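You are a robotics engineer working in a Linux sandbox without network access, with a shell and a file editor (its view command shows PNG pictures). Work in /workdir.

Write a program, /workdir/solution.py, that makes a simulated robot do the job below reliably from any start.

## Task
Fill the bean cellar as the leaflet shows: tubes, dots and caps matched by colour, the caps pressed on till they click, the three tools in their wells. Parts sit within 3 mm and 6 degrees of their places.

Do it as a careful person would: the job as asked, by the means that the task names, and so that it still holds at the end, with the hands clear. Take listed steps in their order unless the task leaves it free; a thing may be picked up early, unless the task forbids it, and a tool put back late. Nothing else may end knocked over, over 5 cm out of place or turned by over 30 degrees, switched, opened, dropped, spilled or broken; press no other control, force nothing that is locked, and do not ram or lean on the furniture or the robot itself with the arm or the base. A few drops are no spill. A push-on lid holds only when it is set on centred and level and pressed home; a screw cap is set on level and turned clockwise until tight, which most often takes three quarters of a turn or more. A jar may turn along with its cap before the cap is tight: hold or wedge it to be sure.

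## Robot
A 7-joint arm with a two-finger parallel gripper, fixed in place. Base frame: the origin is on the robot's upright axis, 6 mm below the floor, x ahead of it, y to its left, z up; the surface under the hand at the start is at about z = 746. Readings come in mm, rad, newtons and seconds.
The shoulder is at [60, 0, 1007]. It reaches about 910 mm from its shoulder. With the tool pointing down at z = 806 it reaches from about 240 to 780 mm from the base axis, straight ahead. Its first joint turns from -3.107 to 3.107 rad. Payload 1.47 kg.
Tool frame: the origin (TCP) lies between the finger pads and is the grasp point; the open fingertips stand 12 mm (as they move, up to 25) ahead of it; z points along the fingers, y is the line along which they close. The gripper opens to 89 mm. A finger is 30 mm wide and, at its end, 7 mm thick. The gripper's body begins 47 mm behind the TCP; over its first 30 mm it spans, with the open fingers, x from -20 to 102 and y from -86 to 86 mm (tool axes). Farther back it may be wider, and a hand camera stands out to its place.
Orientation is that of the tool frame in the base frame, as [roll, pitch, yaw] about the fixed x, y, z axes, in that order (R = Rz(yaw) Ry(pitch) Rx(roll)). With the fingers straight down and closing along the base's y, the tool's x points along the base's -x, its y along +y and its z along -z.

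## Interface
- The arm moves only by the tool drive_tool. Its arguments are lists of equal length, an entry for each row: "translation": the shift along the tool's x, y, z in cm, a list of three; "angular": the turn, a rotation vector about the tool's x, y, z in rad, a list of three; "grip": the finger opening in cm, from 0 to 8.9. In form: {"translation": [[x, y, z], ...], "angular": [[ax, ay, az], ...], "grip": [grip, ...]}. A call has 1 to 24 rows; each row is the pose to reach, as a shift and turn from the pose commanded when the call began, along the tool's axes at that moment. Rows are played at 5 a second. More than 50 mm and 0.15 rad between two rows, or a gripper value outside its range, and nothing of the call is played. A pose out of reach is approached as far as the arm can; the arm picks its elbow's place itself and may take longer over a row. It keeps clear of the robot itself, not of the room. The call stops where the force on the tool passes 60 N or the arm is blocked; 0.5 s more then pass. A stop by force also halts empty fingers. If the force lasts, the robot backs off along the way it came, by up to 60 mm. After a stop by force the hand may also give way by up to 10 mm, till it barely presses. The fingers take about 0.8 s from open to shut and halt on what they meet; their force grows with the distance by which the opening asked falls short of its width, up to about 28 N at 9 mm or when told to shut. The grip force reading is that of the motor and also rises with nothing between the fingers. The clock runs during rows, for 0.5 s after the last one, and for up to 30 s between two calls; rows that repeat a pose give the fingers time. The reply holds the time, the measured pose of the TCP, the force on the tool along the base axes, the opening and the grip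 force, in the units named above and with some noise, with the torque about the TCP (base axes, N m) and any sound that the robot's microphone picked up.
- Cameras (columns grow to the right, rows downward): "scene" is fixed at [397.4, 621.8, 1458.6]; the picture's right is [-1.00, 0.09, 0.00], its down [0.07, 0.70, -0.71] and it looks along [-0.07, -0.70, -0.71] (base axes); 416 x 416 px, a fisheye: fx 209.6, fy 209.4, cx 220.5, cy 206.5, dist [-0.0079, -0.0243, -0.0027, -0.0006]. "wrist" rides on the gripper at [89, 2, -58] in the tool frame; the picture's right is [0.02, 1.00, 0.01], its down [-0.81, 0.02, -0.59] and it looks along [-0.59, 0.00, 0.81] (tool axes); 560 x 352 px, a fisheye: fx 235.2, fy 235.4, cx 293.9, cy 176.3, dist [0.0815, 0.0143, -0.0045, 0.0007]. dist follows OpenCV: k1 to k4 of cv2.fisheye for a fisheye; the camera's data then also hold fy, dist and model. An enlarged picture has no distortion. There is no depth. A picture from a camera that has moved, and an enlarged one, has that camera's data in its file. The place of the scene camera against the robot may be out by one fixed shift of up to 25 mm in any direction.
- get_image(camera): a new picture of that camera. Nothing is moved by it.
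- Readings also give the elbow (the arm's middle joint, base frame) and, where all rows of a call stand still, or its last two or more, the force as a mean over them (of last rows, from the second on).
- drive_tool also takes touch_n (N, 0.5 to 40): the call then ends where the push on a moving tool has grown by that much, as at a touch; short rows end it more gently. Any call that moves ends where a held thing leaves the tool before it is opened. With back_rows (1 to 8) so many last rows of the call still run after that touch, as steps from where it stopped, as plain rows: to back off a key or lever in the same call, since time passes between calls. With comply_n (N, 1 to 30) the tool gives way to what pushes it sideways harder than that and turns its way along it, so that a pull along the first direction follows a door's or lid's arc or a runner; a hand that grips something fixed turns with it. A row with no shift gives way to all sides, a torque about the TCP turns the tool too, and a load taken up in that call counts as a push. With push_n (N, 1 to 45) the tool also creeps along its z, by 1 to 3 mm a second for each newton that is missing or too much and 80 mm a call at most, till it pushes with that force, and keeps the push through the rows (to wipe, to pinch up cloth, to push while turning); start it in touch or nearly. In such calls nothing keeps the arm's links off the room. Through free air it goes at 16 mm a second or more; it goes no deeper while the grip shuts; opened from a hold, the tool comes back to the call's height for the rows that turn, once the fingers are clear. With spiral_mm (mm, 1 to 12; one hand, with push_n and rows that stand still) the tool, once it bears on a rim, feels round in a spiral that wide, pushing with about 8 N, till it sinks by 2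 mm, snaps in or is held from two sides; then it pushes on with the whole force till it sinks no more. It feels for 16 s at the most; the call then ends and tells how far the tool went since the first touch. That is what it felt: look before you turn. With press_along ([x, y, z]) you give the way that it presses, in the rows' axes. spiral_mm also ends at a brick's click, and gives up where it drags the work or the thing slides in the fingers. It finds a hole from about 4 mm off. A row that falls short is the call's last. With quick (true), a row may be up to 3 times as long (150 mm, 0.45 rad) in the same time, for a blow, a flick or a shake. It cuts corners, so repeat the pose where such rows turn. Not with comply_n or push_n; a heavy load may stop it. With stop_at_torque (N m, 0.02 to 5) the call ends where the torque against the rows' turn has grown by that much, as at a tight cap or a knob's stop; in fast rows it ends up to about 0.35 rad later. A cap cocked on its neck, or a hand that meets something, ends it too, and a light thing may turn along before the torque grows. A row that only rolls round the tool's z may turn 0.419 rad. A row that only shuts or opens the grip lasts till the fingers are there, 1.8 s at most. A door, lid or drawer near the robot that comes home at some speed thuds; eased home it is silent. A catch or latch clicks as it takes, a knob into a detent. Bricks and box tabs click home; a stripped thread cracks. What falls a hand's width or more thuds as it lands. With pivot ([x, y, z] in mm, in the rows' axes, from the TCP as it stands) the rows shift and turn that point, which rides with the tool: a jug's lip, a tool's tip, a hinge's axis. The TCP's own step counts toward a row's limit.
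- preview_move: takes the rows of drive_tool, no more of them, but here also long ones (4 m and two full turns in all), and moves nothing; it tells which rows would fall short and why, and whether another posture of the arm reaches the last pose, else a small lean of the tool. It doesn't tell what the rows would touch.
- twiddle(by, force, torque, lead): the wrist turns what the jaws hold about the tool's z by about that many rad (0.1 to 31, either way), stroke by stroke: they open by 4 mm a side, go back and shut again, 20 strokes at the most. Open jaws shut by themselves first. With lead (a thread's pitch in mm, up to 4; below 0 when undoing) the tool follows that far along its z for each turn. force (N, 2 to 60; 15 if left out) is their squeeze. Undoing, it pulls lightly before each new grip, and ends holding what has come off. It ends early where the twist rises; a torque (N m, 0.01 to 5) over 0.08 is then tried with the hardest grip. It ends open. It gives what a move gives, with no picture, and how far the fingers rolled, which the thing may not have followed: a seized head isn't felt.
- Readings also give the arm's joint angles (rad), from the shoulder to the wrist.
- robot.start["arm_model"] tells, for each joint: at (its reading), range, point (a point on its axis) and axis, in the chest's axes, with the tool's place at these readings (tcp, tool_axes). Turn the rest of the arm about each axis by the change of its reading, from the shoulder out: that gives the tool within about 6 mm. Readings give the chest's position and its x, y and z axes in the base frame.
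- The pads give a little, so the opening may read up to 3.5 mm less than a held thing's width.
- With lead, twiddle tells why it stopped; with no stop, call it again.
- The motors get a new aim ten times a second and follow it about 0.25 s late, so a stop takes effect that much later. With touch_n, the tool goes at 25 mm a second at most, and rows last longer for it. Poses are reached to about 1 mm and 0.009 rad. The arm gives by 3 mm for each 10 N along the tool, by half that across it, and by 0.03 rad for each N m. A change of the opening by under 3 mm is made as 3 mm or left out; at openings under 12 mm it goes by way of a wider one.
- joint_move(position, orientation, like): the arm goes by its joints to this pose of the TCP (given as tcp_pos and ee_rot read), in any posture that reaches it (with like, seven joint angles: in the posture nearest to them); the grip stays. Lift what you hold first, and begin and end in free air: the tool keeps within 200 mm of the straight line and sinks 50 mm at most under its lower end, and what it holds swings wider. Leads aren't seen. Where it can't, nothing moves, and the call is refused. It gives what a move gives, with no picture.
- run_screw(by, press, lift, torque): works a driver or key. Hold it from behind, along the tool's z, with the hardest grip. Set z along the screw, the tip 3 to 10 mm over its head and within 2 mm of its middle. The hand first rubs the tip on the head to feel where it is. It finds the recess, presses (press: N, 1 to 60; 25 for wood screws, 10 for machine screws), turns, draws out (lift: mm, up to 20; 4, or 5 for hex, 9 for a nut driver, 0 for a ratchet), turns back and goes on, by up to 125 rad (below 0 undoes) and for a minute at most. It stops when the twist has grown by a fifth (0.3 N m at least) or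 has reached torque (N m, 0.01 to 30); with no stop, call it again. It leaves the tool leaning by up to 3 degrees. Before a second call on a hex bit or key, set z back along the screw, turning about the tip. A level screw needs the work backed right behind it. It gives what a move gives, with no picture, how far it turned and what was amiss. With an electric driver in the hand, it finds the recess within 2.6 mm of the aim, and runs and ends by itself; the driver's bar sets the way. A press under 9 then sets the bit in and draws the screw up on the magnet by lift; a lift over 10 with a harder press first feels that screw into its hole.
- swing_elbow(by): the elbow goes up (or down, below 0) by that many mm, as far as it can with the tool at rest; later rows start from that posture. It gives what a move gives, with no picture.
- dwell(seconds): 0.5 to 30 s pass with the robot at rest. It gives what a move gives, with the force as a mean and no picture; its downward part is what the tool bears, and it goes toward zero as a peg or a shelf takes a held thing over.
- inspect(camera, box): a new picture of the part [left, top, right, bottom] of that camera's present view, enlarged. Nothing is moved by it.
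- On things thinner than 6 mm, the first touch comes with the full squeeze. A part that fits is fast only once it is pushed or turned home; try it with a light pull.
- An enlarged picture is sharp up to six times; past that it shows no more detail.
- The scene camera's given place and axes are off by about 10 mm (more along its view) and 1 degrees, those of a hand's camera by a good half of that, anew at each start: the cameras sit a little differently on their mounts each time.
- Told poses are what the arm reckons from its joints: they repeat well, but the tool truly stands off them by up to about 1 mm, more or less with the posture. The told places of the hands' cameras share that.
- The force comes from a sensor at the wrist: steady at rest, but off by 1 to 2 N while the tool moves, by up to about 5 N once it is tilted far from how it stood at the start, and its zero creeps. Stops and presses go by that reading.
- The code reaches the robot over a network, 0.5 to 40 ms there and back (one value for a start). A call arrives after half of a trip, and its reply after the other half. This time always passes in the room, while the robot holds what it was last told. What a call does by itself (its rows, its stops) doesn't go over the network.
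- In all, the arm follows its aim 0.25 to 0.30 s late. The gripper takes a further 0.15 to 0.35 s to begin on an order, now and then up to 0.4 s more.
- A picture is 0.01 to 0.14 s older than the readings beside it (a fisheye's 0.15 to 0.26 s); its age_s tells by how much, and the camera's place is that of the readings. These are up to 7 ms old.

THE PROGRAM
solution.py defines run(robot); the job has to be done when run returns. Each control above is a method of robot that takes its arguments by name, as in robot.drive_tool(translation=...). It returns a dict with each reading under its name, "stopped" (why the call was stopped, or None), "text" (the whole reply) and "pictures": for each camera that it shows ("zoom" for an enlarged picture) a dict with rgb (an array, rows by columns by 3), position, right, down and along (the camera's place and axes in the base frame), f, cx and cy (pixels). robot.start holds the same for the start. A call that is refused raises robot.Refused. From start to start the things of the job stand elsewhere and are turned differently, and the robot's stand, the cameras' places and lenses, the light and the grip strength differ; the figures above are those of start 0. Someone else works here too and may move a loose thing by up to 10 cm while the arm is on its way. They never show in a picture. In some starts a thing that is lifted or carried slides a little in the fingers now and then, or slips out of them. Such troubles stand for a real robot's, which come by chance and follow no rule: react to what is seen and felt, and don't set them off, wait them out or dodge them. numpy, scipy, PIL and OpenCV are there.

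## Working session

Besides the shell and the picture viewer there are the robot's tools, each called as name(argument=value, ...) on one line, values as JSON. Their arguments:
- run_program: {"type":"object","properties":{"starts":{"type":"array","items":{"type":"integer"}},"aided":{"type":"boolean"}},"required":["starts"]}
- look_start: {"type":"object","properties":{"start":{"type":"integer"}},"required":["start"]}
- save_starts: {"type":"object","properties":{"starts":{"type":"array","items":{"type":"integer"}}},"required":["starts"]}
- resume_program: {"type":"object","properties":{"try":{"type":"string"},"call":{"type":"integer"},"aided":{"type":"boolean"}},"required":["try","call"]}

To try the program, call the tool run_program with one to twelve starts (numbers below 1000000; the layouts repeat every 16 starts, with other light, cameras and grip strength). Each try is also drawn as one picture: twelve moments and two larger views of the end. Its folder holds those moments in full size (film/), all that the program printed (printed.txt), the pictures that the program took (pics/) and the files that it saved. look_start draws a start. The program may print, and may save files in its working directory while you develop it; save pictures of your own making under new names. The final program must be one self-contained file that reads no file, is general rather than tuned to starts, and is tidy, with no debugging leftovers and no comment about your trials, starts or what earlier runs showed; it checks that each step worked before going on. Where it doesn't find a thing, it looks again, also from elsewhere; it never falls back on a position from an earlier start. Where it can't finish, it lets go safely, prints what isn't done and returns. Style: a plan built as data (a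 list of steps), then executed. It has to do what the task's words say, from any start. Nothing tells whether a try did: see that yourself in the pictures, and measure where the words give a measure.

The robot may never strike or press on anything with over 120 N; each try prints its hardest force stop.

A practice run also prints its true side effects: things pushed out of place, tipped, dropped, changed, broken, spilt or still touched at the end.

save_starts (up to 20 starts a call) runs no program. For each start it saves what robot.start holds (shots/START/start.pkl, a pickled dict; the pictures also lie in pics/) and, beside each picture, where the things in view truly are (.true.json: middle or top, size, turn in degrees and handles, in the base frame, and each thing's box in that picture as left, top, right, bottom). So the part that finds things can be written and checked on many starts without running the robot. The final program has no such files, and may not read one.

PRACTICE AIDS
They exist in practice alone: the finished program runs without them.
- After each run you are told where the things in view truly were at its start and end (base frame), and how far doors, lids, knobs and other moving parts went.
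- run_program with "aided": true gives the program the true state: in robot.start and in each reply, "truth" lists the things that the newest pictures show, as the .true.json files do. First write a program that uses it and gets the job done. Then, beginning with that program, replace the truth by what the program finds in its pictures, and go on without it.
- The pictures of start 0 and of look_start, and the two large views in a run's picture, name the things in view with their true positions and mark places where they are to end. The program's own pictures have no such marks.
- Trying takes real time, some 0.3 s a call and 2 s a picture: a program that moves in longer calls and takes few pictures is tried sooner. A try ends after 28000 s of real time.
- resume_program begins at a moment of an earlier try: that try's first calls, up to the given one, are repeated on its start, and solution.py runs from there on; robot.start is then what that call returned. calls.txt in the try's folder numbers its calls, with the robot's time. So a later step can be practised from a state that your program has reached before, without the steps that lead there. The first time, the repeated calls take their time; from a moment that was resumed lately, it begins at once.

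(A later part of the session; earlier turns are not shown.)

run_program(starts=[117,118,119,120,121,122,123,124], aided=true)

```text
start 117: the program ran to its end; ended at 2357 s after 1169 calls; force stops 0; side effects: cellar tube purple was dropped, not set down; cellar tube yellow was dropped, not set down; cellar tube blue was dropped, not set down; cellar tube green was dropped, not set down; picture: runs/024_start117/film.png
truly, at the start (base frame, mm): bean cellar block middle [552.0, 301.0, 763.0], turned 37.0 degrees; red bean tube middle [345.0, 492.0, 793.0], turned 124.0 degrees; orange bean tube middle [309.0, 550.0, 793.0], turned -5.0 degrees; yellow bean tube middle [407.0, 531.0, 793.0], turned 123.0 degrees; green bean tube middle [560.0, 468.0, 788.0], turned 55.0 degrees; blue bean tube middle [382.0, 434.0, 793.0], turned 119.0 degrees; purple bean tube middle [371.0, 589.0, 793.0], turned -64.0 degrees; bean funnel middle [811.0, 146.0, 778.0], turned -176.0 degrees; bean mister middle [233.0, 483.0, 786.0], turned 19.0 degrees; grinder brush middle [289.0, 394.0, 791.0], turned -44.0 degrees; red tube cap middle [658.0, 55.0, 768.0], turned 119.0 degrees; orange tube cap middle [668.0, 146.0, 768.0], turned -115.0 degrees; yellow tube cap middle [622.0, 97.0, 768.0], turned 167.0 degrees; green tube cap middle [708.0, -33.0, 768.0], turned -45.0 degrees; blue tube cap middle [758.0, 16.0, 768.0], turned 156.0 degrees; purple tube cap middle [720.0, 106.0, 768.0], turned 104.0 degrees
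truly, at the end (base frame, mm): bean cellar block middle [552.0, 301.0, 763.0], turned 37.0 degrees; red bean tube middle [441.0, 253.0, 800.0], turned 93.0 degrees; orange bean tube middle [479.0, 282.0, 800.0], turned -33.0 degrees; yellow bean tube middle [515.0, 310.0, 800.0], turned -116.0 degrees; green bean tube middle [553.0, 339.0, 800.0], turned 43.0 degrees; blue bean tube middle [590.0, 367.0, 800.0], turned 104.0 degrees; purple bean tube middle [629.0, 396.0, 800.0], turned -97.0 degrees; bean funnel middle [501.0, 222.0, 786.0], turned -119.0 degrees; bean mister middle [571.0, 276.0, 793.0], turned -142.0 degrees; grinder brush middle [642.0, 330.0, 798.0], turned -141.0 degrees; red tube cap middle [441.0, 253.0, 843.0], turned -169.0 degrees; orange tube cap middle [479.0, 282.0, 843.0], turned -68.0 degrees; yellow tube cap middle [515.0, 310.0, 843.0], turned 164.0 degrees; green tube cap middle [553.0, 339.0, 843.0], turned -55.0 degrees; blue tube cap middle [590.0, 367.0, 843.0], turned 134.0 degrees; purple tube cap middle [629.0, 396.0, 843.0], turned 135.0 degrees
132 yellow tube: there is no good way to take it
165 yellow tube: held like this, there is no room for the hand a
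1017 mister: held like this, there is no room for the hand at its
The bean cellar is filled.
missed taps 8 snaps [20, 24, 22, 32, 18, 16] real 4306 cpu 801 1:jm ; 32:jm ; 94:DROP yellow tube ; 218:DROP green tube ; 264:DROP blue tube ; 335:DROP purple tube ; 406:DROP red cap ; 570:DROP green cap ; 654:DROP blue cap ; 702:FLIP ; 708:jm ; 796:DROP funnel ; 827:FLIP ; 833:jm ; 855:jm ; 878:jm ; 919:DROP mister ; 966:heard: thud ; 966:stopped in row 11: the held thing left the tool ; 1043:heard: thud ; 1043:stopped in row 9: the held thing left the tool ; 1121:the tool went since the first touch: [2.7, -2.4, - ; 1121:stopped in row 3: it sank and bears again, or is h ; 1137:slid 3

start 118: the program ran to its end; ended at 1791 s after 923 calls; force stops 0; side effects: none; picture: runs/024_start118/film.png
truly, at the start (base frame, mm): bean cellar block middle [480.0, 198.0, 757.0], turned -4.0 degrees; red bean tube middle [851.0, 117.0, 786.0], turned 17.0 degrees; orange bean tube middle [199.0, 503.0, 781.0], turned 123.0 degrees; yellow bean tube middle [254.0, 568.0, 781.0], turned -135.0 degrees; green bean tube middle [809.0, 62.0, 786.0], turned -145.0 degrees; blue bean tube middle [757.0, 100.0, 786.0], turned -90.0 degrees; purple bean tube middle [799.0, 156.0, 786.0], turned 98.0 degrees; bean funnel middle [341.0, 467.0, 772.0], turned 49.0 degrees; bean mister middle [706.0, 139.0, 779.0], turned 159.0 degrees; red tube cap middle [347.0, 339.0, 762.0], turned 137.0 degrees; orange tube cap middle [316.0, 282.0, 762.0], turned -60.0 degrees; yellow tube cap middle [221.0, 409.0, 762.0], turned -46.0 degrees; green tube cap middle [246.0, 315.0, 762.0], turned 38.0 degrees; blue tube cap middle [299.0, 383.0, 762.0], turned 180.0 degrees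; purple tube cap middle [178.0, 349.0, 762.0], turned -108.0 degrees; tube cap board middle [297.0, 407.0, 745.0], turned -36.0 degrees
truly, at the end (base frame, mm): bean cellar block middle [480.0, 198.0, 757.0], turned -4.0 degrees; red bean tube middle [821.0, 121.0, 767.0], turned 87.0 degrees; orange bean tube middle [415.0, 230.0, 793.0], turned -120.0 degrees; yellow bean tube middle [459.0, 228.0, 793.0], turned 165.0 degrees; green bean tube middle [504.0, 225.0, 793.0], turned -145.0 degrees; blue bean tube middle [549.0, 222.0, 793.0], turned -104.0 degrees; purple bean tube middle [821.0, 59.0, 767.0], turned -107.0 degrees; bean funnel middle [393.0, 173.0, 779.0], turned 161.0 degrees; bean mister middle [478.0, 168.0, 786.0], turned 102.0 degrees; grinder brush middle [562.0, 163.0, 791.0], turned 13.0 degrees; red tube cap middle [347.0, 339.0, 762.0], turned 137.0 degrees; orange tube cap middle [415.0, 230.0, 833.0], turned -142.0 degrees; yellow tube cap middle [459.0, 228.0, 833.0], turned -88.0 degrees; green tube cap middle [504.0, 225.0, 833.0], turned 5.0 degrees; blue tube cap middle [549.0, 222.0, 833.0], turned 108.0 degrees; purple tube cap middle [178.0, 349.0, 762.0], turned -108.0 degrees
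84 red tube: there is no good way to take it
204 red tube: there is no good way to take it
220 red tube: there is no good way to take it
236 red tube: there is no good way to take it
252 red tube: there is no good way to take it
268 red tube: there is no good way to take it
GIVEUP 268 red tube [821.0, 121.0, 767.0] 90
365 purple tube: there is no good way to take it
397 purple tube: held like this, there is no room for the hand a
432 purple tube: held like this, there is no room for the hand a
465 purple tube: held like this, there is no room for the hand a
498 purple tube: held like this, there is no room for the hand a
531 purple tube: held like this, there is no room for the hand a
GIVEUP 531 purple tube [821.0, 59.0, 767.0] 90
The bean cellar is filled.
missed taps 4 snaps [23, 15, 22, 13] real 3141 cpu 462 1:jm ; 28:jm ; 46:DROP red tube ; 82:jm ; 95:DROP orange tube ; 161:FLIP ; 161:out of reach, approached as far as the arm can: ro ; 162:out of reach, approached as far as the arm can: ro ; 164:jm ; 198:jm ; 205:FLIP ; 214:jm ; 221:FLIP ; 230:jm ; 246:jm ; 262:jm ; 326:DROP purple tube ; 330:jm ; 353:FLIP ; 359:jm ; 375:jm ; 400:jm ; 410:jm ; 443:jm ; 476:jm ; 509:jm ; 697:DROP funnel ; 769:DROP mister ; 842:DROP brush

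start 119: the program ran to its end; ended at 1726 s after 878 calls; force stops 0; side effects: none; picture: runs/024_start119/film.png
truly, at the start (base frame, mm): bean cellar block middle [478.0, 323.0, 761.0], turned -58.0 degrees; red bean tube middle [620.0, 35.0, 789.0], turned -172.0 degrees; orange bean tube middle [551.0, 137.0, 789.0], turned -172.0 degrees; yellow bean tube middle [190.0, 635.0, 784.0], turned -128.0 degrees; green bean tube middle [586.0, 86.0, 789.0], turned -14.0 degrees; blue bean tube middle [675.0, 72.0, 789.0], turned 53.0 degrees; purple bean tube middle [641.0, 123.0, 789.0], turned -37.0 degrees; bean funnel middle [266.0, 517.0, 775.0], turned -3.0 degrees; bean mister middle [484.0, 75.0, 782.0], turned -61.0 degrees; red tube cap middle [199.0, 439.0, 766.0], turned 146.0 degrees; orange tube cap middle [227.0, 344.0, 766.0], turned 178.0 degrees; yellow tube cap middle [134.0, 435.0, 766.0], turned -43.0 degrees; green tube cap middle [239.0, 404.0, 766.0], turned 134.0 degrees; blue tube cap middle [138.0, 484.0, 766.0], turned -164.0 degrees; purple tube cap middle [188.0, 393.0, 766.0], turned 15.0 degrees; tube cap board middle [224.0, 460.0, 750.0], turned -36.0 degrees
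truly, at the end (base frame, mm): bean cellar block middle [478.0, 324.0, 761.0], turned -58.0 degrees; red bean tube middle [444.0, 429.0, 795.0], turned 13.0 degrees; orange bean tube middle [466.0, 392.0, 795.0], turned 122.0 degrees; yellow bean tube middle [490.0, 356.0, 795.0], turned 110.0 degrees; green bean tube middle [512.0, 320.0, 795.0], turned -92.0 degrees; blue bean tube middle [535.0, 283.0, 795.0], turned 62.0 degrees; purple bean tube middle [558.0, 247.0, 795.0], turned 21.0 degrees; bean funnel middle [412.0, 377.0, 782.0], turned -25.0 degrees; bean mister middle [454.0, 309.0, 789.0], turned -41.0 degrees; grinder brush middle [497.0, 240.0, 793.0], turned 85.0 degrees; red tube cap middle [444.0, 429.0, 834.0], turned 154.0 degrees; orange tube cap middle [466.0, 392.0, 834.0], turned 32.0 degrees; yellow tube cap middle [490.0, 356.0, 834.0], turned -152.0 degrees; green tube cap middle [512.0, 320.0, 834.0], turned 20.0 degrees; blue tube cap middle [535.0, 283.0, 834.0], turned 3.0 degrees; purple tube cap middle [558.0, 247.0, 834.0], turned -100.0 degrees
201 green tube: there is no good way to take it
273 purple tube: there is no good way to take it
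363 purple tube: held like this, there is no room for the hand a
753 brush: it has shifted
The bean cellar is filled.
missed taps 2 snaps [14, 13, 14, 20, 15, 1] real 3185 cpu 484 1:jm ; 18:jm ; 46:DROP red tube ; 164:DROP green tube ; 226:jm ; 237:DROP purple tube ; 290:jm ; 563:DROP blue cap ; 778:DROP brush ; 781:jm ; 806:FLIP ; 809:FLIP ; 812:jm ; 858:jm

start 120: the program ran to its end; ended at 1599 s after 853 calls; force stops 0; side effects: cellar mister on the floor; picture: runs/024_start120/film.png
truly, at the start (base frame, mm): bean cellar block middle [461.0, -303.0, 762.0], turned 141.0 degrees; red bean tube middle [475.0, 60.0, 789.0], turned 129.0 degrees; orange bean tube middle [538.0, -2.0, 789.0], turned 123.0 degrees; yellow bean tube middle [471.0, -61.0, 789.0], turned 12.0 degrees; green bean tube middle [596.0, -159.0, 785.0], turned 152.0 degrees; blue bean tube middle [473.0, 0.0, 789.0], turned -100.0 degrees; purple bean tube middle [540.0, 58.0, 789.0], turned -50.0 degrees; bean funnel middle [463.0, -543.0, 776.0], turned -21.0 degrees; bean mister middle [384.0, 139.0, 778.0], turned 111.0 degrees; grinder brush middle [383.0, -44.0, 787.0], turned -179.0 degrees; red tube cap middle [312.0, -488.0, 767.0], turned -73.0 degrees; orange tube cap middle [392.0, -606.0, 767.0], turned -2.0 degrees; yellow tube cap middle [383.0, -534.0, 767.0], turned -67.0 degrees; green tube cap middle [319.0, -636.0, 767.0], turned 160.0 degrees; blue tube cap middle [358.0, -486.0, 767.0], turned -135.0 degrees; purple tube cap middle [299.0, -573.0, 767.0], turned -52.0 degrees
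truly, at the end (base frame, mm): bean cellar block middle [462.0, -303.0, 762.0], turned 141.0 degrees; red bean tube middle [527.0, -388.0, 796.0], turned 90.0 degrees; orange bean tube middle [494.0, -362.0, 796.0], turned 64.0 degrees; yellow bean tube middle [462.0, -336.0, 796.0], turned 11.0 degrees; green bean tube middle [428.0, -310.0, 796.0], turned 161.0 degrees; blue bean tube middle [396.0, -283.0, 796.0], turned -153.0 degrees; purple bean tube middle [363.0, -257.0, 796.0], turned -64.0 degrees; bean funnel middle [541.0, -330.0, 783.0], turned -146.0 degrees; grinder brush middle [417.0, -231.0, 794.0], turned 36.0 degrees; red tube cap middle [527.0, -388.0, 834.0], turned -91.0 degrees; orange tube cap middle [494.0, -362.0, 834.0], turned 21.0 degrees; yellow tube cap middle [462.0, -336.0, 834.0], turned -18.0 degrees; green tube cap middle [429.0, -310.0, 834.0], turned -171.0 degrees; blue tube cap middle [396.0, -283.0, 834.0], turned -85.0 degrees; purple tube cap middle [363.0, -257.0, 834.0], turned -38.0 degrees; tube cap board middle [393.0, -552.0, 751.0], turned -82.0 degrees
314 yellow cap: it is no longer where it was
GIVEUP 621 mister [769.0, 369.0, 506.0] 65
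713 brush: it stuck on the way in
785 brush: held like this, there is no room for the hand at its 
The bean cellar is filled.
missed taps 12 snaps [35, 31, 35, 29, 38, 32] real 2868 cpu 294 1:jm ; 34:jm ; 148:DROP blue tube ; 179:jm ; 500:DROP funnel ; 532:jm ; 580:FLIP ; 584:jm ; 621:DROP mister ; 622:heard: thud, thud ; 634:DROP brush ; 712:the tool went since the first touch: [2.6, 3.1, -5 ; 722:jm ; 845:jm

start 121: the program ran to its end; ended at 2068 s after 1049 calls; force stops 0; side effects: cellar brush on the floor; picture: runs/024_start121/film.png
truly, at the start (base frame, mm): bean cellar block middle [406.0, 279.0, 755.0], turned -43.0 degrees; red bean tube middle [597.0, 181.0, 785.0], turned 172.0 degrees; orange bean tube middle [647.0, 135.0, 785.0], turned -115.0 degrees; yellow bean tube middle [647.0, 234.0, 785.0], turned 124.0 degrees; green bean tube middle [382.0, 484.0, 780.0], turned 51.0 degrees; blue bean tube middle [696.0, 188.0, 785.0], turned 55.0 degrees; purple bean tube middle [696.0, 89.0, 785.0], turned -13.0 degrees; bean funnel middle [229.0, 555.0, 770.0], turned -174.0 degrees; bean mister middle [542.0, 98.0, 778.0], turned -3.0 degrees; grinder brush middle [617.0, 28.0, 783.0], turned 169.0 degrees; red tube cap middle [218.0, 432.0, 760.0], turned 147.0 degrees; orange tube cap middle [133.0, 521.0, 760.0], turned -125.0 degrees; yellow tube cap middle [123.0, 424.0, 760.0], turned 28.0 degrees; green tube cap middle [150.0, 375.0, 760.0], turned 0.0 degrees; blue tube cap middle [80.0, 476.0, 760.0], turned -101.0 degrees; purple tube cap middle [162.0, 466.0, 760.0], turned 78.0 degrees
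truly, at the end (base frame, mm): bean cellar block middle [406.0, 279.0, 755.0], turned -43.0 degrees; red bean tube middle [340.0, 379.0, 792.0], turned -51.0 degrees; orange bean tube middle [584.0, 259.0, 750.0], turned 136.0 degrees; yellow bean tube middle [408.0, 317.0, 792.0], turned -9.0 degrees; green bean tube middle [442.0, 285.0, 792.0], turned -33.0 degrees; blue bean tube middle [476.0, 253.0, 792.0], turned 10.0 degrees; purple bean tube middle [510.0, 221.0, 792.0], turned -70.0 degrees; bean funnel middle [320.0, 317.0, 778.0], turned 152.0 degrees; bean mister middle [384.0, 257.0, 785.0], turned -88.0 degrees; red tube cap middle [340.0, 379.0, 834.0], turned 101.0 degrees; orange tube cap middle [133.0, 521.0, 760.0], turned -125.0 degrees; yellow tube cap middle [408.0, 317.0, 834.0], turned -67.0 degrees; green tube cap middle [442.0, 285.0, 834.0], turned -105.0 degrees; blue tube cap middle [476.0, 253.0, 834.0], turned -81.0 degrees; purple tube cap middle [510.0, 221.0, 834.0], turned -28.0 degrees; bean cellar leaflet middle [643.0, 549.0, 867.0], turned -39.0 degrees
89 red tube: there is no good way to take it
135 orange tube: there is no good way to take it
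185 yellow tube: there is no good way to take it
251 red tube: held like this, there is no room for the hand at i
313 orange tube: something was in the way
334 orange tube: something was in the way
367 yellow tube: held like this, there is no room for the hand a
400 yellow tube: held like this, there is no room for the hand a
421 orange tube: something was in the way
442 orange tube: something was in the way
504 orange tube: something was in the way
GIVEUP 504 orange tube [584.0, 259.0, 750.0] 90
928 mister: there is no good way to take it
961 mister: held like this, there is no room for the hand at its
GIVEUP 1029 brush [252.0, -43.0, 3.0] 88
The bean cellar is filled.
missed taps 5 snaps [32, 33, 30, 37, 37] real 4201 cpu 921 2:jm ; 41:jm ; 54:DROP red tube ; 100:DROP orange tube ; 145:DROP yellow tube ; 149:jm ; 179:jm ; 213:FLIP ; 219:jm ; 254:jm ; 345:jm ; 370:jm ; 445:jm ; 564:DROP purple tube ; 821:DROP funnel ; 868:slid 21 ; 893:DROP mister ; 942:jm ; 1029:DROP brush ; 1029:heard: thud ; 1032:jm

start 122: the program ran to its end; ended at 1722 s after 880 calls; force stops 0; side effects: cellar tube purple was dropped, not set down; picture: runs/024_start122/film.png
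truly, at the start (base frame, mm): bean cellar block middle [463.0, 231.0, 751.0], turned 35.0 degrees; red bean tube middle [381.0, 442.0, 779.0], turned -180.0 degrees; orange bean tube middle [339.0, 489.0, 779.0], turned -14.0 degrees; yellow bean tube middle [288.0, 443.0, 779.0], turned -114.0 degrees; green bean tube middle [460.0, 445.0, 775.0], turned 105.0 degrees; blue bean tube middle [331.0, 396.0, 779.0], turned 131.0 degrees; purple bean tube middle [373.0, 349.0, 779.0], turned -16.0 degrees; bean funnel middle [779.0, 35.0, 766.0], turned 78.0 degrees; bean mister middle [186.0, 437.0, 768.0], turned 117.0 degrees; grinder brush middle [295.0, 297.0, 778.0], turned -161.0 degrees; red tube cap middle [734.0, -58.0, 756.0], turned -166.0 degrees; orange tube cap middle [669.0, -103.0, 756.0], turned -95.0 degrees; yellow tube cap middle [647.0, -49.0, 756.0], turned 67.0 degrees; green tube cap middle [707.0, -8.0, 756.0], turned 42.0 degrees; blue tube cap middle [608.0, -2.0, 756.0], turned 70.0 degrees; purple tube cap middle [658.0, 5.0, 756.0], turned -8.0 degrees
truly, at the end (base frame, mm): bean cellar block middle [463.0, 231.0, 751.0], turned 35.0 degrees; red bean tube middle [357.0, 190.0, 786.0], turned 143.0 degrees; orange bean tube middle [393.0, 215.0, 786.0], turned -83.0 degrees; yellow bean tube middle [429.0, 241.0, 786.0], turned -136.0 degrees; green bean tube middle [466.0, 266.0, 786.0], turned 91.0 degrees; blue bean tube middle [502.0, 291.0, 786.0], turned 110.0 degrees; purple bean tube middle [538.0, 317.0, 786.0], turned -32.0 degrees; bean funnel middle [413.0, 160.0, 773.0], turned 16.0 degrees; bean mister middle [480.0, 208.0, 779.0], turned 4.0 degrees; grinder brush middle [548.0, 255.0, 784.0], turned 92.0 degrees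; red tube cap middle [357.0, 190.0, 826.0], turned 177.0 degrees; orange tube cap middle [393.0, 215.0, 826.0], turned -3.0 degrees; yellow tube cap middle [429.0, 241.0, 826.0], turned -165.0 degrees; green tube cap middle [466.0, 266.0, 826.0], turned -6.0 degrees; blue tube cap middle [502.0, 291.0, 826.0], turned 135.0 degrees; purple tube cap middle [538.0, 317.0, 826.0], turned 21.0 degrees
361 red cap: it found no way there; nothing moved
361 red cap: it found no way there; nothing moved
441 red cap: the way down was blocked
536 green cap: there is no good way to take it
666 green cap: held like this, there is no room for the hand at 
The bean cellar is filled.
missed taps 4 snaps [18, 0, 0, 1, 0, 1] real 3338 cpu 639 2:jm ; 29:jm ; 32:jm ; 37:jm ; 50:DROP red tube ; 120:DROP orange tube ; 315:DROP purple tube ; 362:REFUSED joint_move ; 362:REFUSED joint_move ; 362:jm ; 441:out of reach, approached as far as the arm can: ro ; 455:FLIP ; 457:jm ; 500:DROP green cap ; 564:jm ; 576:DROP purple cap ; 671:jm ; 699:jm ; 736:DROP funnel ; 764:jm ; 769:FLIP ; 775:jm

start 123: the program ran to its end; ended at 2370 s after 1182 calls; force stops 0; side effects: none; picture: runs/024_start123/film.png
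truly, at the start (base frame, mm): bean cellar block middle [486.0, 291.0, 755.0], turned -120.0 degrees; red bean tube middle [333.0, 475.0, 785.0], turned 146.0 degrees; orange bean tube middle [285.0, 624.0, 785.0], turned 172.0 degrees; yellow bean tube middle [334.0, 576.0, 785.0], turned -119.0 degrees; green bean tube middle [398.0, 448.0, 780.0], turned 37.0 degrees; blue bean tube middle [233.0, 570.0, 785.0], turned -79.0 degrees; purple bean tube middle [283.0, 523.0, 785.0], turned 170.0 degrees; bean funnel middle [759.0, 174.0, 771.0], turned -121.0 degrees; bean mister middle [239.0, 656.0, 773.0], turned 124.0 degrees; grinder brush middle [252.0, 413.0, 783.0], turned -142.0 degrees; red tube cap middle [716.0, -1.0, 760.0], turned -167.0 degrees; orange tube cap middle [635.0, 128.0, 760.0], turned -165.0 degrees; yellow tube cap middle [592.0, 53.0, 760.0], turned 77.0 degrees; green tube cap middle [699.0, 92.0, 760.0], turned -109.0 degrees; blue tube cap middle [779.0, 54.0, 760.0], turned 110.0 degrees; purple tube cap middle [654.0, 22.0, 760.0], turned -19.0 degrees
truly, at the end (base frame, mm): bean cellar block middle [486.0, 291.0, 755.0], turned -120.0 degrees; red bean tube middle [572.0, 379.0, 793.0], turned 102.0 degrees; yellow bean tube middle [524.0, 297.0, 793.0], turned -34.0 degrees; green bean tube middle [499.0, 255.0, 793.0], turned 14.0 degrees; blue bean tube middle [475.0, 214.0, 793.0], turned -139.0 degrees; purple bean tube middle [452.0, 172.0, 793.0], turned -2.0 degrees; bean funnel middle [503.0, 385.0, 778.0], turned -150.0 degrees; bean mister middle [458.0, 307.0, 785.0], turned 18.0 degrees; red tube cap middle [572.0, 379.0, 836.0], turned 157.0 degrees; orange tube cap middle [635.0, 128.0, 760.0], turned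 -165.0 degrees; yellow tube cap middle [524.0, 297.0, 836.0], turned -172.0 degrees; green tube cap middle [499.0, 255.0, 836.0], turned -43.0 degrees; blue tube cap middle [475.0, 214.0, 836.0], turned 0.0 degrees; purple tube cap middle [452.0, 172.0, 836.0], turned 10.0 degrees; tube cap board middle [719.0, 105.0, 742.0], turned -30.0 degrees; bean cellar leaflet middle [663.0, 599.0, 866.0], turned -38.0 degrees
129 orange tube: row 1 steps farther than a row can; nothing mov
132 yellow tube: it is no longer where it was
365 GONE orange tube [519.0, 928.0, 749.0]
365 orange tube: it was not found
468 purple tube: there is no good way to take it
498 purple tube: held like this, there is no room for the hand a
544 red cap: it is no longer where it was
633 yellow cap: there is no good way to take it
736 yellow cap: held like this, there is no room for the hand at
1022 brush: it has shifted
1100 brush: there is no good way to take it
1117 brush: there is no good way to take it
1132 brush: there is no good way to take it
1149 brush: there is no good way to take it
1164 brush: there is no good way to take it
GIVEUP 1164 brush [433.0, 347.0, 742.0] 88
The bean cellar is filled.
missed taps 1 snaps [33, 39, 35, 42, 35] real 4359 cpu 930 2:jm ; 18:jm ; 48:DROP red tube ; 127:DROP orange tube ; 130:REFUSED drive_tool ; 193:FLIP ; 196:jm ; 269:jm ; 278:FLIP ; 284:jm ; 310:out of reach, approached as far as the arm can: ro ; 311:jm ; 347:jm ; 352:FLIP ; 355:FLIP ; 358:jm ; 368:jm ; 432:DROP purple tube ; 569:jm ; 583:DROP red cap ; 597:DROP yellow cap ; 692:out of reach, approached as far as the arm can: ro ; 693:out of reach, approached as far as the arm can: ro ; 694:jm ; 735:heard: thud ; 817:DROP green cap ; 1048:DROP brush ; 1053:jm ; 1081:jm ; 1110:jm ; 1138:jm

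start 124: the program ran to its end; ended at 2385 s after 1199 calls; force stops 0; side effects: none; picture: runs/024_start124/film.png
truly, at the start (base frame, mm): bean cellar block middle [504.0, 389.0, 761.0], turned -76.0 degrees; red bean tube middle [294.0, 465.0, 788.0], turned -46.0 degrees; orange bean tube middle [255.0, 512.0, 788.0], turned 10.0 degrees; yellow bean tube middle [185.0, 648.0, 784.0], turned -119.0 degrees; green bean tube middle [414.0, 584.0, 784.0], turned -62.0 degrees; blue bean tube middle [307.0, 554.0, 788.0], turned -31.0 degrees; purple bean tube middle [217.0, 560.0, 788.0], turned 90.0 degrees; bean funnel middle [690.0, 183.0, 775.0], turned 22.0 degrees; bean mister middle [141.0, 600.0, 777.0], turned -161.0 degrees; grinder brush middle [216.0, 419.0, 787.0], turned 112.0 degrees; red tube cap middle [574.0, 73.0, 766.0], turned -165.0 degrees; orange tube cap middle [633.0, 147.0, 766.0], turned 49.0 degrees; yellow tube cap middle [637.0, 79.0, 766.0], turned -149.0 degrees; blue tube cap middle [589.0, 164.0, 766.0], turned 111.0 degrees; purple tube cap middle [532.0, 100.0, 766.0], turned -131.0 degrees; bean tube board middle [241.0, 500.0, 750.0], turned -51.0 degrees
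truly, at the end (base frame, mm): bean cellar block middle [504.0, 389.0, 761.0], turned -76.0 degrees; red bean tube middle [504.0, 498.0, 795.0], turned -68.0 degrees; orange bean tube middle [514.0, 457.0, 795.0], turned -128.0 degrees; yellow bean tube middle [525.0, 416.0, 795.0], turned 110.0 degrees; green bean tube middle [535.0, 375.0, 795.0], turned 163.0 degrees; blue bean tube middle [545.0, 334.0, 795.0], turned 83.0 degrees; purple bean tube middle [556.0, 292.0, 795.0], turned -94.0 degrees; bean funnel middle [457.0, 460.0, 782.0], turned -175.0 degrees; bean mister middle [476.0, 382.0, 788.0], turned 131.0 degrees; grinder brush middle [496.0, 303.0, 793.0], turned -133.0 degrees; red tube cap middle [504.0, 498.0, 834.0], turned -52.0 degrees; orange tube cap middle [522.0, 436.0, 848.0], turned -115.0 degrees; yellow tube cap middle [525.0, 416.0, 834.0], turned -113.0 degrees; green tube cap middle [535.0, 375.0, 834.0], turned 60.0 degrees; blue tube cap middle [545.0, 334.0, 834.0], turned 3.0 degrees; purple tube cap middle [556.0, 292.0, 834.0], turned 156.0 degrees
375 orange cap: there is no good way to take it
536 orange cap: held like this, there is no room for the hand at
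584 orange cap: held like this, there is no room for the hand at
637 orange cap: it did not go in
671 orange cap: it did not go in
777 orange cap: something was in the way
GIVEUP 777 orange cap [522.0, 436.0, 848.0] 157
783 green cap: it is no longer where it was
1101 brush: it does not sit in its place
1130 brush: it is no longer where it was
The bean cellar is filled.
missed taps 24 snaps [39, 36, 39, 36, 31] real 4628 cpu 814 2:jm ; 35:jm ; 145:DROP blue tube ; 209:jm ; 219:DROP purple tube ; 339:DROP orange cap ; 386:DROP yellow cap ; 490:out of reach, approached as far as the arm can: ro ; 492:out of reach, approached as far as the arm can: ro ; 493:out of reach, approached as far as the arm can: ro ; 494:jm ; 539:jm ; 557:FLIP ; 563:jm ; 593:jm ; 637:the tool went since the first touch: [-7.4, -2.5,  ; 637:stopped in row 3: it sank and bears again, or is h ; 671:the tool went since the first touch: [-7.3, -0.8,  ; 671:stopped in row 3: it sank and bears again, or is h ; 701:jm ; 706:FLIP ; 709:FLIP ; 712:jm ; 72
```

```bash
cd /workdir; cat dev/tr.sh dev/tm.sh; dev/tr.sh 024_start123 125 131 170; echo; dev/tr.sh 024_start122 357 364 170; echo;  dev/tr.sh 024_start122 436 443 170
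```

```text
#!/bin/bash
awk -F'[][ ]' -v a=$2 -v b=$3 '{ if ($2>=a && $2<=b) print }' /workdir/runs/$1/trace.txt | cut -c1-${4:-180}
#!/bin/bash
# measures, grasps, troubles only
awk -F'[][ ]' -v a=$2 -v b=$3 '{ if ($2>=a && $2<=b) print }' /workdir/runs/$1/trace.txt | grep "measure\|grasp\|TROUBLE\|best\|SET_DOWN\|TOUCH\|MOVED\|reach," | sed -e 's/ [0-9]*s\]/]/' -e 's/measure //' -e 's/ d \[[^]]*\] ax \[[^]]*\]//' -e 's/  */ /g' -e 's/ tcp was.*//' -e 's/stopped in //' | cut -c1-${4:-150}
[125 240s]    d 4 [283.4 623.6 938.4] F [ 0  1 -2] w 31.6 J [ 0.7  0.  -0.   1.3 -0.3] T[283 623 903]/0
[127 240s] MOVED yellow bean tube [334.0, 576.0, 785.0] [343.0, 533.0, 766.0] 90 tcp was [283.4 623.6 938.4]
[127 243s]    d 23 [372.4 563.2 938.9] F [ 0  0 -1] w 19.7 J [ 0.6 -0.   0.   1.3 -0.2] T[516 923 750]/90
[127 243s] TROUBLE go it slipped out of the fingers
[127 243s] PERFORM orange tube
[127 243s] SEEK orange tube
[128 243s] MOVED orange bean tube [516.0, 923.0, 750.0] [519.0, 928.0, 749.0] 90 tcp was [372.4 563.2 938.9]
[128 244s]    d 1 [373.2 562.6 963.2] F [0 0 0] w 19.7 J [ 0.6 -0.   0.   1.3 -0.2] T[519 928 749]/90
[129 249s]    d 24 [ 722.     9.1 1046.5] F [0 1 0] w 88.8 J [ 0.3 -0.3  0.4  0.7 -0.5] T[519 928 749]/90
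[130 249s] drive_tool REFUSED row 1 steps farther than a row can; nothing moved
[129 249s] PERFORM yellow tube
[129 249s] grasp [-180.    0.   65.] az 65 open 46 room 32.6
[130 254s]    d 23 [152.7 396.  962.5] F [0 0 0] w 45.6 J [-0.2  0.3  0.1  1.1 -0.2] T[343 533 766]/90
[131 257s]    d 12 [271.7 623.9 878.5] F [0 0 0] w 45.6 J [ 0.8  0.2 -0.2  1.2 -0.2] T[343 533 766]/90

[357 704s] measure reach_for cap 0.91 d [-0.5  0.2 -0.9] ax [-0.1  0. ] mid [733.6 -58.  755.3] /0 T[734 -58 756]/0
[358 706s]    d 2 [735.7 -59.1 775.5] F [0 0 0] w 34.7 J [-1.  -2.4 -0.8  1.   0.7] T[734 -59 756]/0
[359 708s]    d 3 [734.9 -58.5 795.8] F [0 0 0] w 34.7 J [-1.  -2.4 -0.8  1.   0.7] T[733 -58 776]/0
[360 709s]    d 4 [735.6 -58.3 887.6] F [0 0 0] w 34.7 J [-0.9 -2.3 -0.7  1.2  0.6] T[734 -58 868]/0
[361 710s]    d 5 [ 735.7  -58.7 1012.1] F [0 0 0] w 34.7 J [-0.8 -2.3 -0.7  1.5  0.6] T[734 -58 993]/0
[362 710s] joint_move REFUSED it found no way there; nothing moved
[361 710s] PERFORM red cap
[362 710s] joint_move REFUSED it found no way there; nothing moved
[361 710s] PERFORM orange cap
[361 710s] SET_DOWN
[362 714s]    j 0 [ 538.   -41.8 1046.1] F [1 0 0] w 34.7 J [ 0.  -0.3  0.   1.3  0.2] T[ 669 -103  756]/0
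[363 718s]    d 16 [735.7 -59.3 888.1] F [0 0 0] w 34.7 J [ 0.7 -0.2  0.2  1.1  0.1] T[ 669 -103  756]/0
[364 723s]    d 21 t3 [735.5 -58.6 783.7] F [0 0 0] w 34.7 J [ 0.9 -0.2  0.2  0.9  0.1] T[ 669 -103  756]/0

[436 839s]    d 15 [727.9 -62.6 961.8] F [1 0 0] w 45.0 J [ 0.8  0.2 -0.2  1.4 -1.1] T[734 -59 756]/0
[437 841s]    d 5 [728.3 -62.3 898.6] F [1 0 0] w 45.0 J [ 0.8  0.2 -0.2  1.3 -1.1] T[734 -59 756]/0
[439 842s]    d 3 [727.8 -62.2 961.5] F [0 0 0] w 45.0 J [ 0.8  0.2 -0.1  1.4 -1.1] T[734 -59 756]/0
[440 847s]    d 18 [618.9 -46.7 961.7] F [-1  1  0] w 45.0 J [ 0.1 -0.   3.1  0.1 -3.1] T[734 -59 756]/0
[441 848s]    d 5 [618.6 -46.7 941.1] F [-1  1 -1] w 45.0 J [ 0.1 -0.   3.1  0.1 -3.1] out of reach, approached as far as the arm can: row 2 (row 2: joint 5, 7 at its end
[441 848s] TROUBLE confirm the way down was blocked
[441 848s] PERFORM red cap
[441 848s] SEEK red cap
[441 848s] CONFIRM red cap
[441 848s] viewpoints 5
[442 848s]    d 1 [618.4 -46.1 961.8] F [-1  1  0] w 45.0 J [ 0.1 -0.   3.   0.1 -3. ] T[734 -59 756]/0
[443 853s]    d 13 [729.5 -53.9 961.5] F [0 0 0] w 45.0 J [ 1.  -1.   0.8  1.6 -0.3] T[734 -59 756]/0
```

```bash
cd /workdir; grep -v "^\[[0-9]* [0-9]*s\]    " runs/024_start124/trace.txt | awk -F'[[ ]' '$2>=339 && $2<=378 || $2>=505 && $2<=680' | grep -v "viewpoints\|block True\|depth" | cut -c1-170 | head -90
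```

```text
[339 663s] TROUBLE go it slipped out of the fingers
[339 663s] PERFORM orange cap
[339 663s] SEEK orange cap
[361 693s] best [('0.56', [621, 321, 751], 175), ('0.39', [216, 561, 757], 26), ('0.38', [254, 515, 751], 158)] next 0.38
[361 693s] CONFIRM orange cap
[372 742s] measure confirm cap 0.89 d [-0.6 -1.2  1.8] ax [ 2. -5.] mid [619.5 321.2 749.1] /179 T[621 321 751]/180
[372 742s] measure confirm cap 0.86 d [-0.9 -0.4 -0.3] ax [-0. -0.] mid [620.5 321.  749.5] /179 T[621 321 751]/180
[372 742s] measure confirm cap 0.88 d [-0.2  0.4 -0.3] ax [-0.  0.] mid [619.6 321.6 749.4] /179 T[621 321 751]/180
[372 742s] measure confirm cap 0.96 d [-2.   0.1 -1.3] ax [ 4.4 -4. ] mid [619.  321.  749.7] /2 T[621 321 751]/180
[372 742s] measure confirm cap 0.92 d [ 1.5 -0.8  0. ] ax [-1.9  1.5] mid [620.5 320.3 749.6] /2 T[621 321 751]/180
[372 742s] measure confirm cap 0.86 d [-0.7  2.8 -7.5] ax [-3.1 -2.7] mid [618.  323.7 742.2] /3 T[621 321 751]/180
[372 742s] measure confirm cap 0.85 d [-0.1  1.2  1.6] ax [0. 0.] mid [619.7 321.2 749.4] /180 T[621 321 751]/180
[372 742s] measure confirm cap 0.87 d [-0.2 -0.9 -0.1] ax [ 0. -0.] mid [620.6 321.  749.5] /180 T[621 321 751]/180
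[372 742s] measure confirm cap 0.88 d [-0.8  0.9  0.3] ax [-0.  0.] mid [619.6 321.7 749.2] /180 T[621 321 751]/180
[372 742s] measure confirm cap 0.86 d [-2.3 -0.2 -2.7] ax [-0.  0.] mid [618.5 320.9 748.3] /0 T[621 321 751]/180
[372 742s] measure confirm cap 0.85 d [ 1.8 -1.3 -0.6] ax [-0.1  0. ] mid [620.3 319.6 747.7] /0 T[621 321 751]/180
[372 742s] measure confirm cap 0.78 d [-0.6  2.4 -5.7] ax [-0.  -0.1] mid [617.9 323.3 742.7] /0 T[621 321 751]/180
[372 742s] REFIND_BLOCK
[375 757s] TROUBLE choose_grasp there is no good way to take it
[375 757s] PERFORM yellow cap
[375 757s] grasp [180.   0.   8.] az 8 open 48 room 14.9
[378 763s] measure reach_for cap 0.99 d [-0.4 -0.3 -0.6] ax [-0.  0.] mid [636.9  79.7 765.9] /0 T[637  79 766]/0
[506 1038s] PERFORM orange cap
[506 1038s] SEEK orange cap
[506 1038s] CONFIRM orange cap
[518 1058s] measure confirm cap 0.86 d [-0.2 -0.1  0.1] ax [-0. -0.] mid [619.7 321.1 749.1] /179 T[621 321 751]/180
[518 1058s] measure confirm cap 0.86 d [-0.8 -0.3 -0.4] ax [-0. -0.] mid [620.5 321.  749.4] /179 T[621 321 751]/180
[518 1058s] measure confirm cap 0.89 d [0.4 1.3 0. ] ax [-0.  0.] mid [619.8 322.1 749.4] /179 T[621 321 751]/180
[518 1058s] measure confirm cap 0.85 d [-0.1 -0.1  0.9] ax [0.2 0.1] mid [619.5 321.1 750. ] /1 T[621 321 751]/180
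[518 1058s] measure confirm cap 0.81 d [ 1.1 -0.3  0.2] ax [-0.1  0.2] mid [620.6 320.7 750.2] /1 T[621 321 751]/180
[518 1058s] measure confirm cap 0.85 d [0.9 0.5 6.1] ax [ 0. -0.] mid [620.4 321.6 756.1] /1 T[621 321 751]/180
[518 1058s] REFIND_BLOCK
[521 1067s] grasp [-179.  -38.  124.] az 30 open 42 room 4.7
[524 1075s] measure reach_for cap 0.75 d [-0.7 -1.1  1.9] ax [-0. -0.] mid [620.7 321.2 747.5] /179 T[621 321 751]/180
[526 1080s] measure reach_for cap 0.83 d [-0.7 -0.   1.2] ax [ 0. -0.] mid [620.6 321.1 749.3] /180 T[621 321 751]/180
[528 1084s] measure reach_for cap 0.83 d [0.2 0.3 0.5] ax [0. 0.] mid [620.6 321.2 750. ] /180 T[621 321 751]/180
[530 1088s] SET_DOWN
[535 1097s] MOVED orange tube cap [517.0, 455.0, 854.0] [669.0, 375.0, 751.0] 179 tcp was [500.  470.9 856. ]
[536 1098s] MOVED red tube cap [506.0, 501.0, 834.0] [503.0, 498.0, 834.0] 0 tcp was [500.  470.8 856.1]
[536 1100s] TROUBLE hover held like this, there is no room for the hand at its place
[536 1100s] PERFORM orange cap
[536 1100s] SEEK orange cap
[536 1100s] CONFIRM orange cap
[545 1116s] measure confirm cap 0.19 d [3.8 5.2 4.2] ax [-2.4 -4.3] mid [523.5 456.4 855.9] /86 T[669 375 751]/180
[545 1116s] measure confirm cap 0.17 d [-6.2  6.5 -2.3] ax [ 8.5 -6.6] mid [514.1 457.3 863. ] /95 T[669 375 751]/180
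[545 1116s] measure confirm cap 0.25 d [-0.7 -7.1  3. ] ax [ 1.4 -3.5] mid [514.7 448.5 850.2] /88 T[669 375 751]/180
[545 1116s] measure confirm cap 0.19 d [ 0.9  6.2 -0.8] ax [7.2 6.1] mid [520.6 457.7 850.9] /95 T[669 375 751]/180
[545 1116s] measure confirm cap 0.23 d [-5.5  1.4  4.3] ax [-6.4  4.3] mid [511.4 455.4 849.1] /103 T[669 375 751]/180
[545 1116s] measure confirm cap 0.19 d [-3.9 -1.4  1.4] ax [1.3 5.9] mid [512.6 453.1 852.5] /99 T[669 375 751]/180
[545 1116s] measure confirm cap 0.21 d [ 2.7 -1.  -0.6] ax [ 0. -0.] mid [518.9 453.8 853.9] /0 T[669 375 751]/180
[545 1116s] measure confirm cap 0.22 d [ 1.9  6.2 -0.4] ax [0. 0.] mid [518.1 461.1 854. ] /0 T[669 375 751]/180
[545 1116s] measure confirm cap 0.27 d [ 4.8  1.5 -4.2] ax [-0.  0.] mid [520.9 456.4 850.2] /0 T[669 375 751]/180
[545 1116s] measure confirm cap 0.22 d [-0.4 -3.7 14.1] ax [-0. -0.] mid [519.8 455.2 840.4] /180 T[669 375 751]/180
[545 1116s] measure confirm cap 0.24 d [-5.1  4.5  2.7] ax [0. 0.] mid [511.6 460.  851.8] /180 T[669 375 751]/180
[545 1116s] measure confirm cap 0.15 d [ 6.2 -1.8 -2.9] ax [ 0. -0.] mid [517.9 448.6 857.4] /180 T[669 375 751]/180
[551 1135s] best [('0.66', [668, 375, 750], 171), ('0.56', [665, 376, 757], 20), ('0.31', [661, 378, 775], 146)] next 0.27
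[551 1135s] CONFIRM orange cap
[566 1169s] measure confirm cap 0.85 d [ 1.6  0.1 -0.3] ax [-5.3 -6.1] mid [668.5 373.8 750.8] /179 T[669 375 751]/180
[566 1169s] measure confirm cap 0.89 d [-0.7 -0.8 -0.3] ax [ 0.1 -0.1] mid [669.3 374.4 751.1] /179 T[669 375 751]/180
[566 1169s] measure confirm cap 0.85 d [0.3 1.3 0.6] ax [-0.1  0.1] mid [668.1 373.9 750.5] /179 T[669 375 751]/180
[566 1169s] measure confirm cap 0.84 d [  7.9   5.1 -13. ] ax [-7.  -8.8] mid [674.5 378.5 736.2] /2 T[669 375 751]/180
[566 1169s] measure confirm cap 0.89 d [-4.5  3.8 -0.1] ax [ 3.4 -0.8] mid [670.  382.2 736.1] /3 T[669 375 751]/180
[566 1169s] measure confirm cap 0.62 d [ 2.3 -4.3  6. ] ax [ -6.2 -12. ] mid [672.5 377.5 741.7] /15 T[669 375 751]/180
[566 1169s] measure confirm cap 0.85 d [ 1.  -0.8  0.6] ax [0.1 0.1] mid [669.  374.1 749.8] /180 T[669 375 751]/180
[566 1169s] measure confirm cap 0.85 d [-0.5 -0.5 -0.7] ax [0.2 0. ] mid [669.4 374.8 750.5] /180 T[669 375 751]/180
[566 1169s] measure confirm cap 0.85 d [-0.2  1.3  0.5] ax [-0.1  0.1] mid [668.4 373.9 750. ] /180 T[669 375 751]/180
[566 1169s] measure confirm cap 0.78 d [  6.2   3.1 -13.8] ax [-0.1 -0. ] mid [674.3 378.3 736.6] /0 T[669 375 751]/180
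[566 1169s] measure confirm cap 0.79 d [-4.1  3.8 -0.4] ax [-0.  -0.1] mid [670.3 382.1 736.2] /0 T[669 375 751]/180
[566 1169s] measure confirm cap 0.58 d [ 3.7 -6.9  2.1] ax [-0. -0.] mid [674.  375.1 738.3] /0 T[669 375 751]/180
[566 1169s] REFIND_BLOCK
[569 1183s] grasp [-180.  -46.   92.] az 32 open 48 room 27.1
[572 1188s] measure reach_for cap 0.80 d [-1.1  0.3  2.3] ax [-0.1 -0. ] mid [668.3 374.7 748.2] /180 T[669 375 751]/180
[574 1194s] measure reach_for cap 0.87 d [-0.4  0.1  0.4] ax [-0.1  0. ] mid [668.7 374.7 750.1] /180 T[669 375 751]/180
[576 1197s] measure reach_for cap 0.90 d [-0.4 -0.1  1. ] ax [-0.1  0.1] mid [668.6 374.4 749.6] /180 T[669 375 751]/180
[578 1201s] SET_DOWN
[584 1214s] TROUBLE hover held like this, there is no room for the hand at its place
[584 1214s] PERFORM orange cap
[584 1214s] SEEK orange cap
[584 1214s] CONFIRM orange cap
[591 1228s] measure confirm cap 0.78 d [-1.1 -1.3 -3.6] ax [ 3.7 -3.4] mid [512.2 456.5 853.4] /89 T[513 457 854]/90
[591 1228s] measure confirm cap 0.83 d [ 0.6 -0.1  0.1] ax [ 0.7 -0.7] mid [512.5 456.7 852.8] /90 T[513 457 854]/90
[591 1228s] measure confirm cap 0.94 d [ 0.2  0.2 -1.1] ax [-0.5  0.3] mid [511.9 457.6 852.8] /90 T[513 457 854]/90
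[591 1228s] measure confirm cap 0.43 d [ 4.  -3.   3.5] ax [ 1.9 -2.9] mid [513.6 458.6 858.6] /92 T[513 457 854]/90
[591 1228s] measure confirm cap 0.60 d [-9.5  5.6  0.2] ax [ 3.  -2.5] mid [511.9 456.6 848. ] /88 T[513 457 854]/90
[591 1228s] measure confirm cap 0.55 d [ 7.6 -5.8  1.1] ax [-0.3  0.4] mid [512.2 458.  857.5] /89 T[513 457 854]/90
[591 1228s] measure confirm cap 0.27 d [ 2.6  1.  -2. ] ax [ 0. -0.] mid [518.6 456.3 852. ] /0 T[513 457 854]/90
[591 1228s] measure confirm cap 0.39 d [-2.8 -0.1 -1.8] ax [-0.1 -0. ] mid [513.2 455.2 852.2] /0 T[513 457 854]/90
[591 1228s] measure confirm cap 0.37 d [-4.5  3.2 -2.9] ax [0. 0.] mid [511.4 458.5 851.1] /0 T[513 457 854]/90
[591 1228s] measure confirm cap 0.22 d [-0.8 -2.3  2.3] ax [-0.  0.] mid [518.2 456.  851.7] /180 T[513 457 854]/90
[591 1228s] measure confirm cap 0.23 d [-4.7  4.6 -0.6] ax [0. 0.] mid [511.3 460.  854.5] /180 T[513 457 854]/90
```

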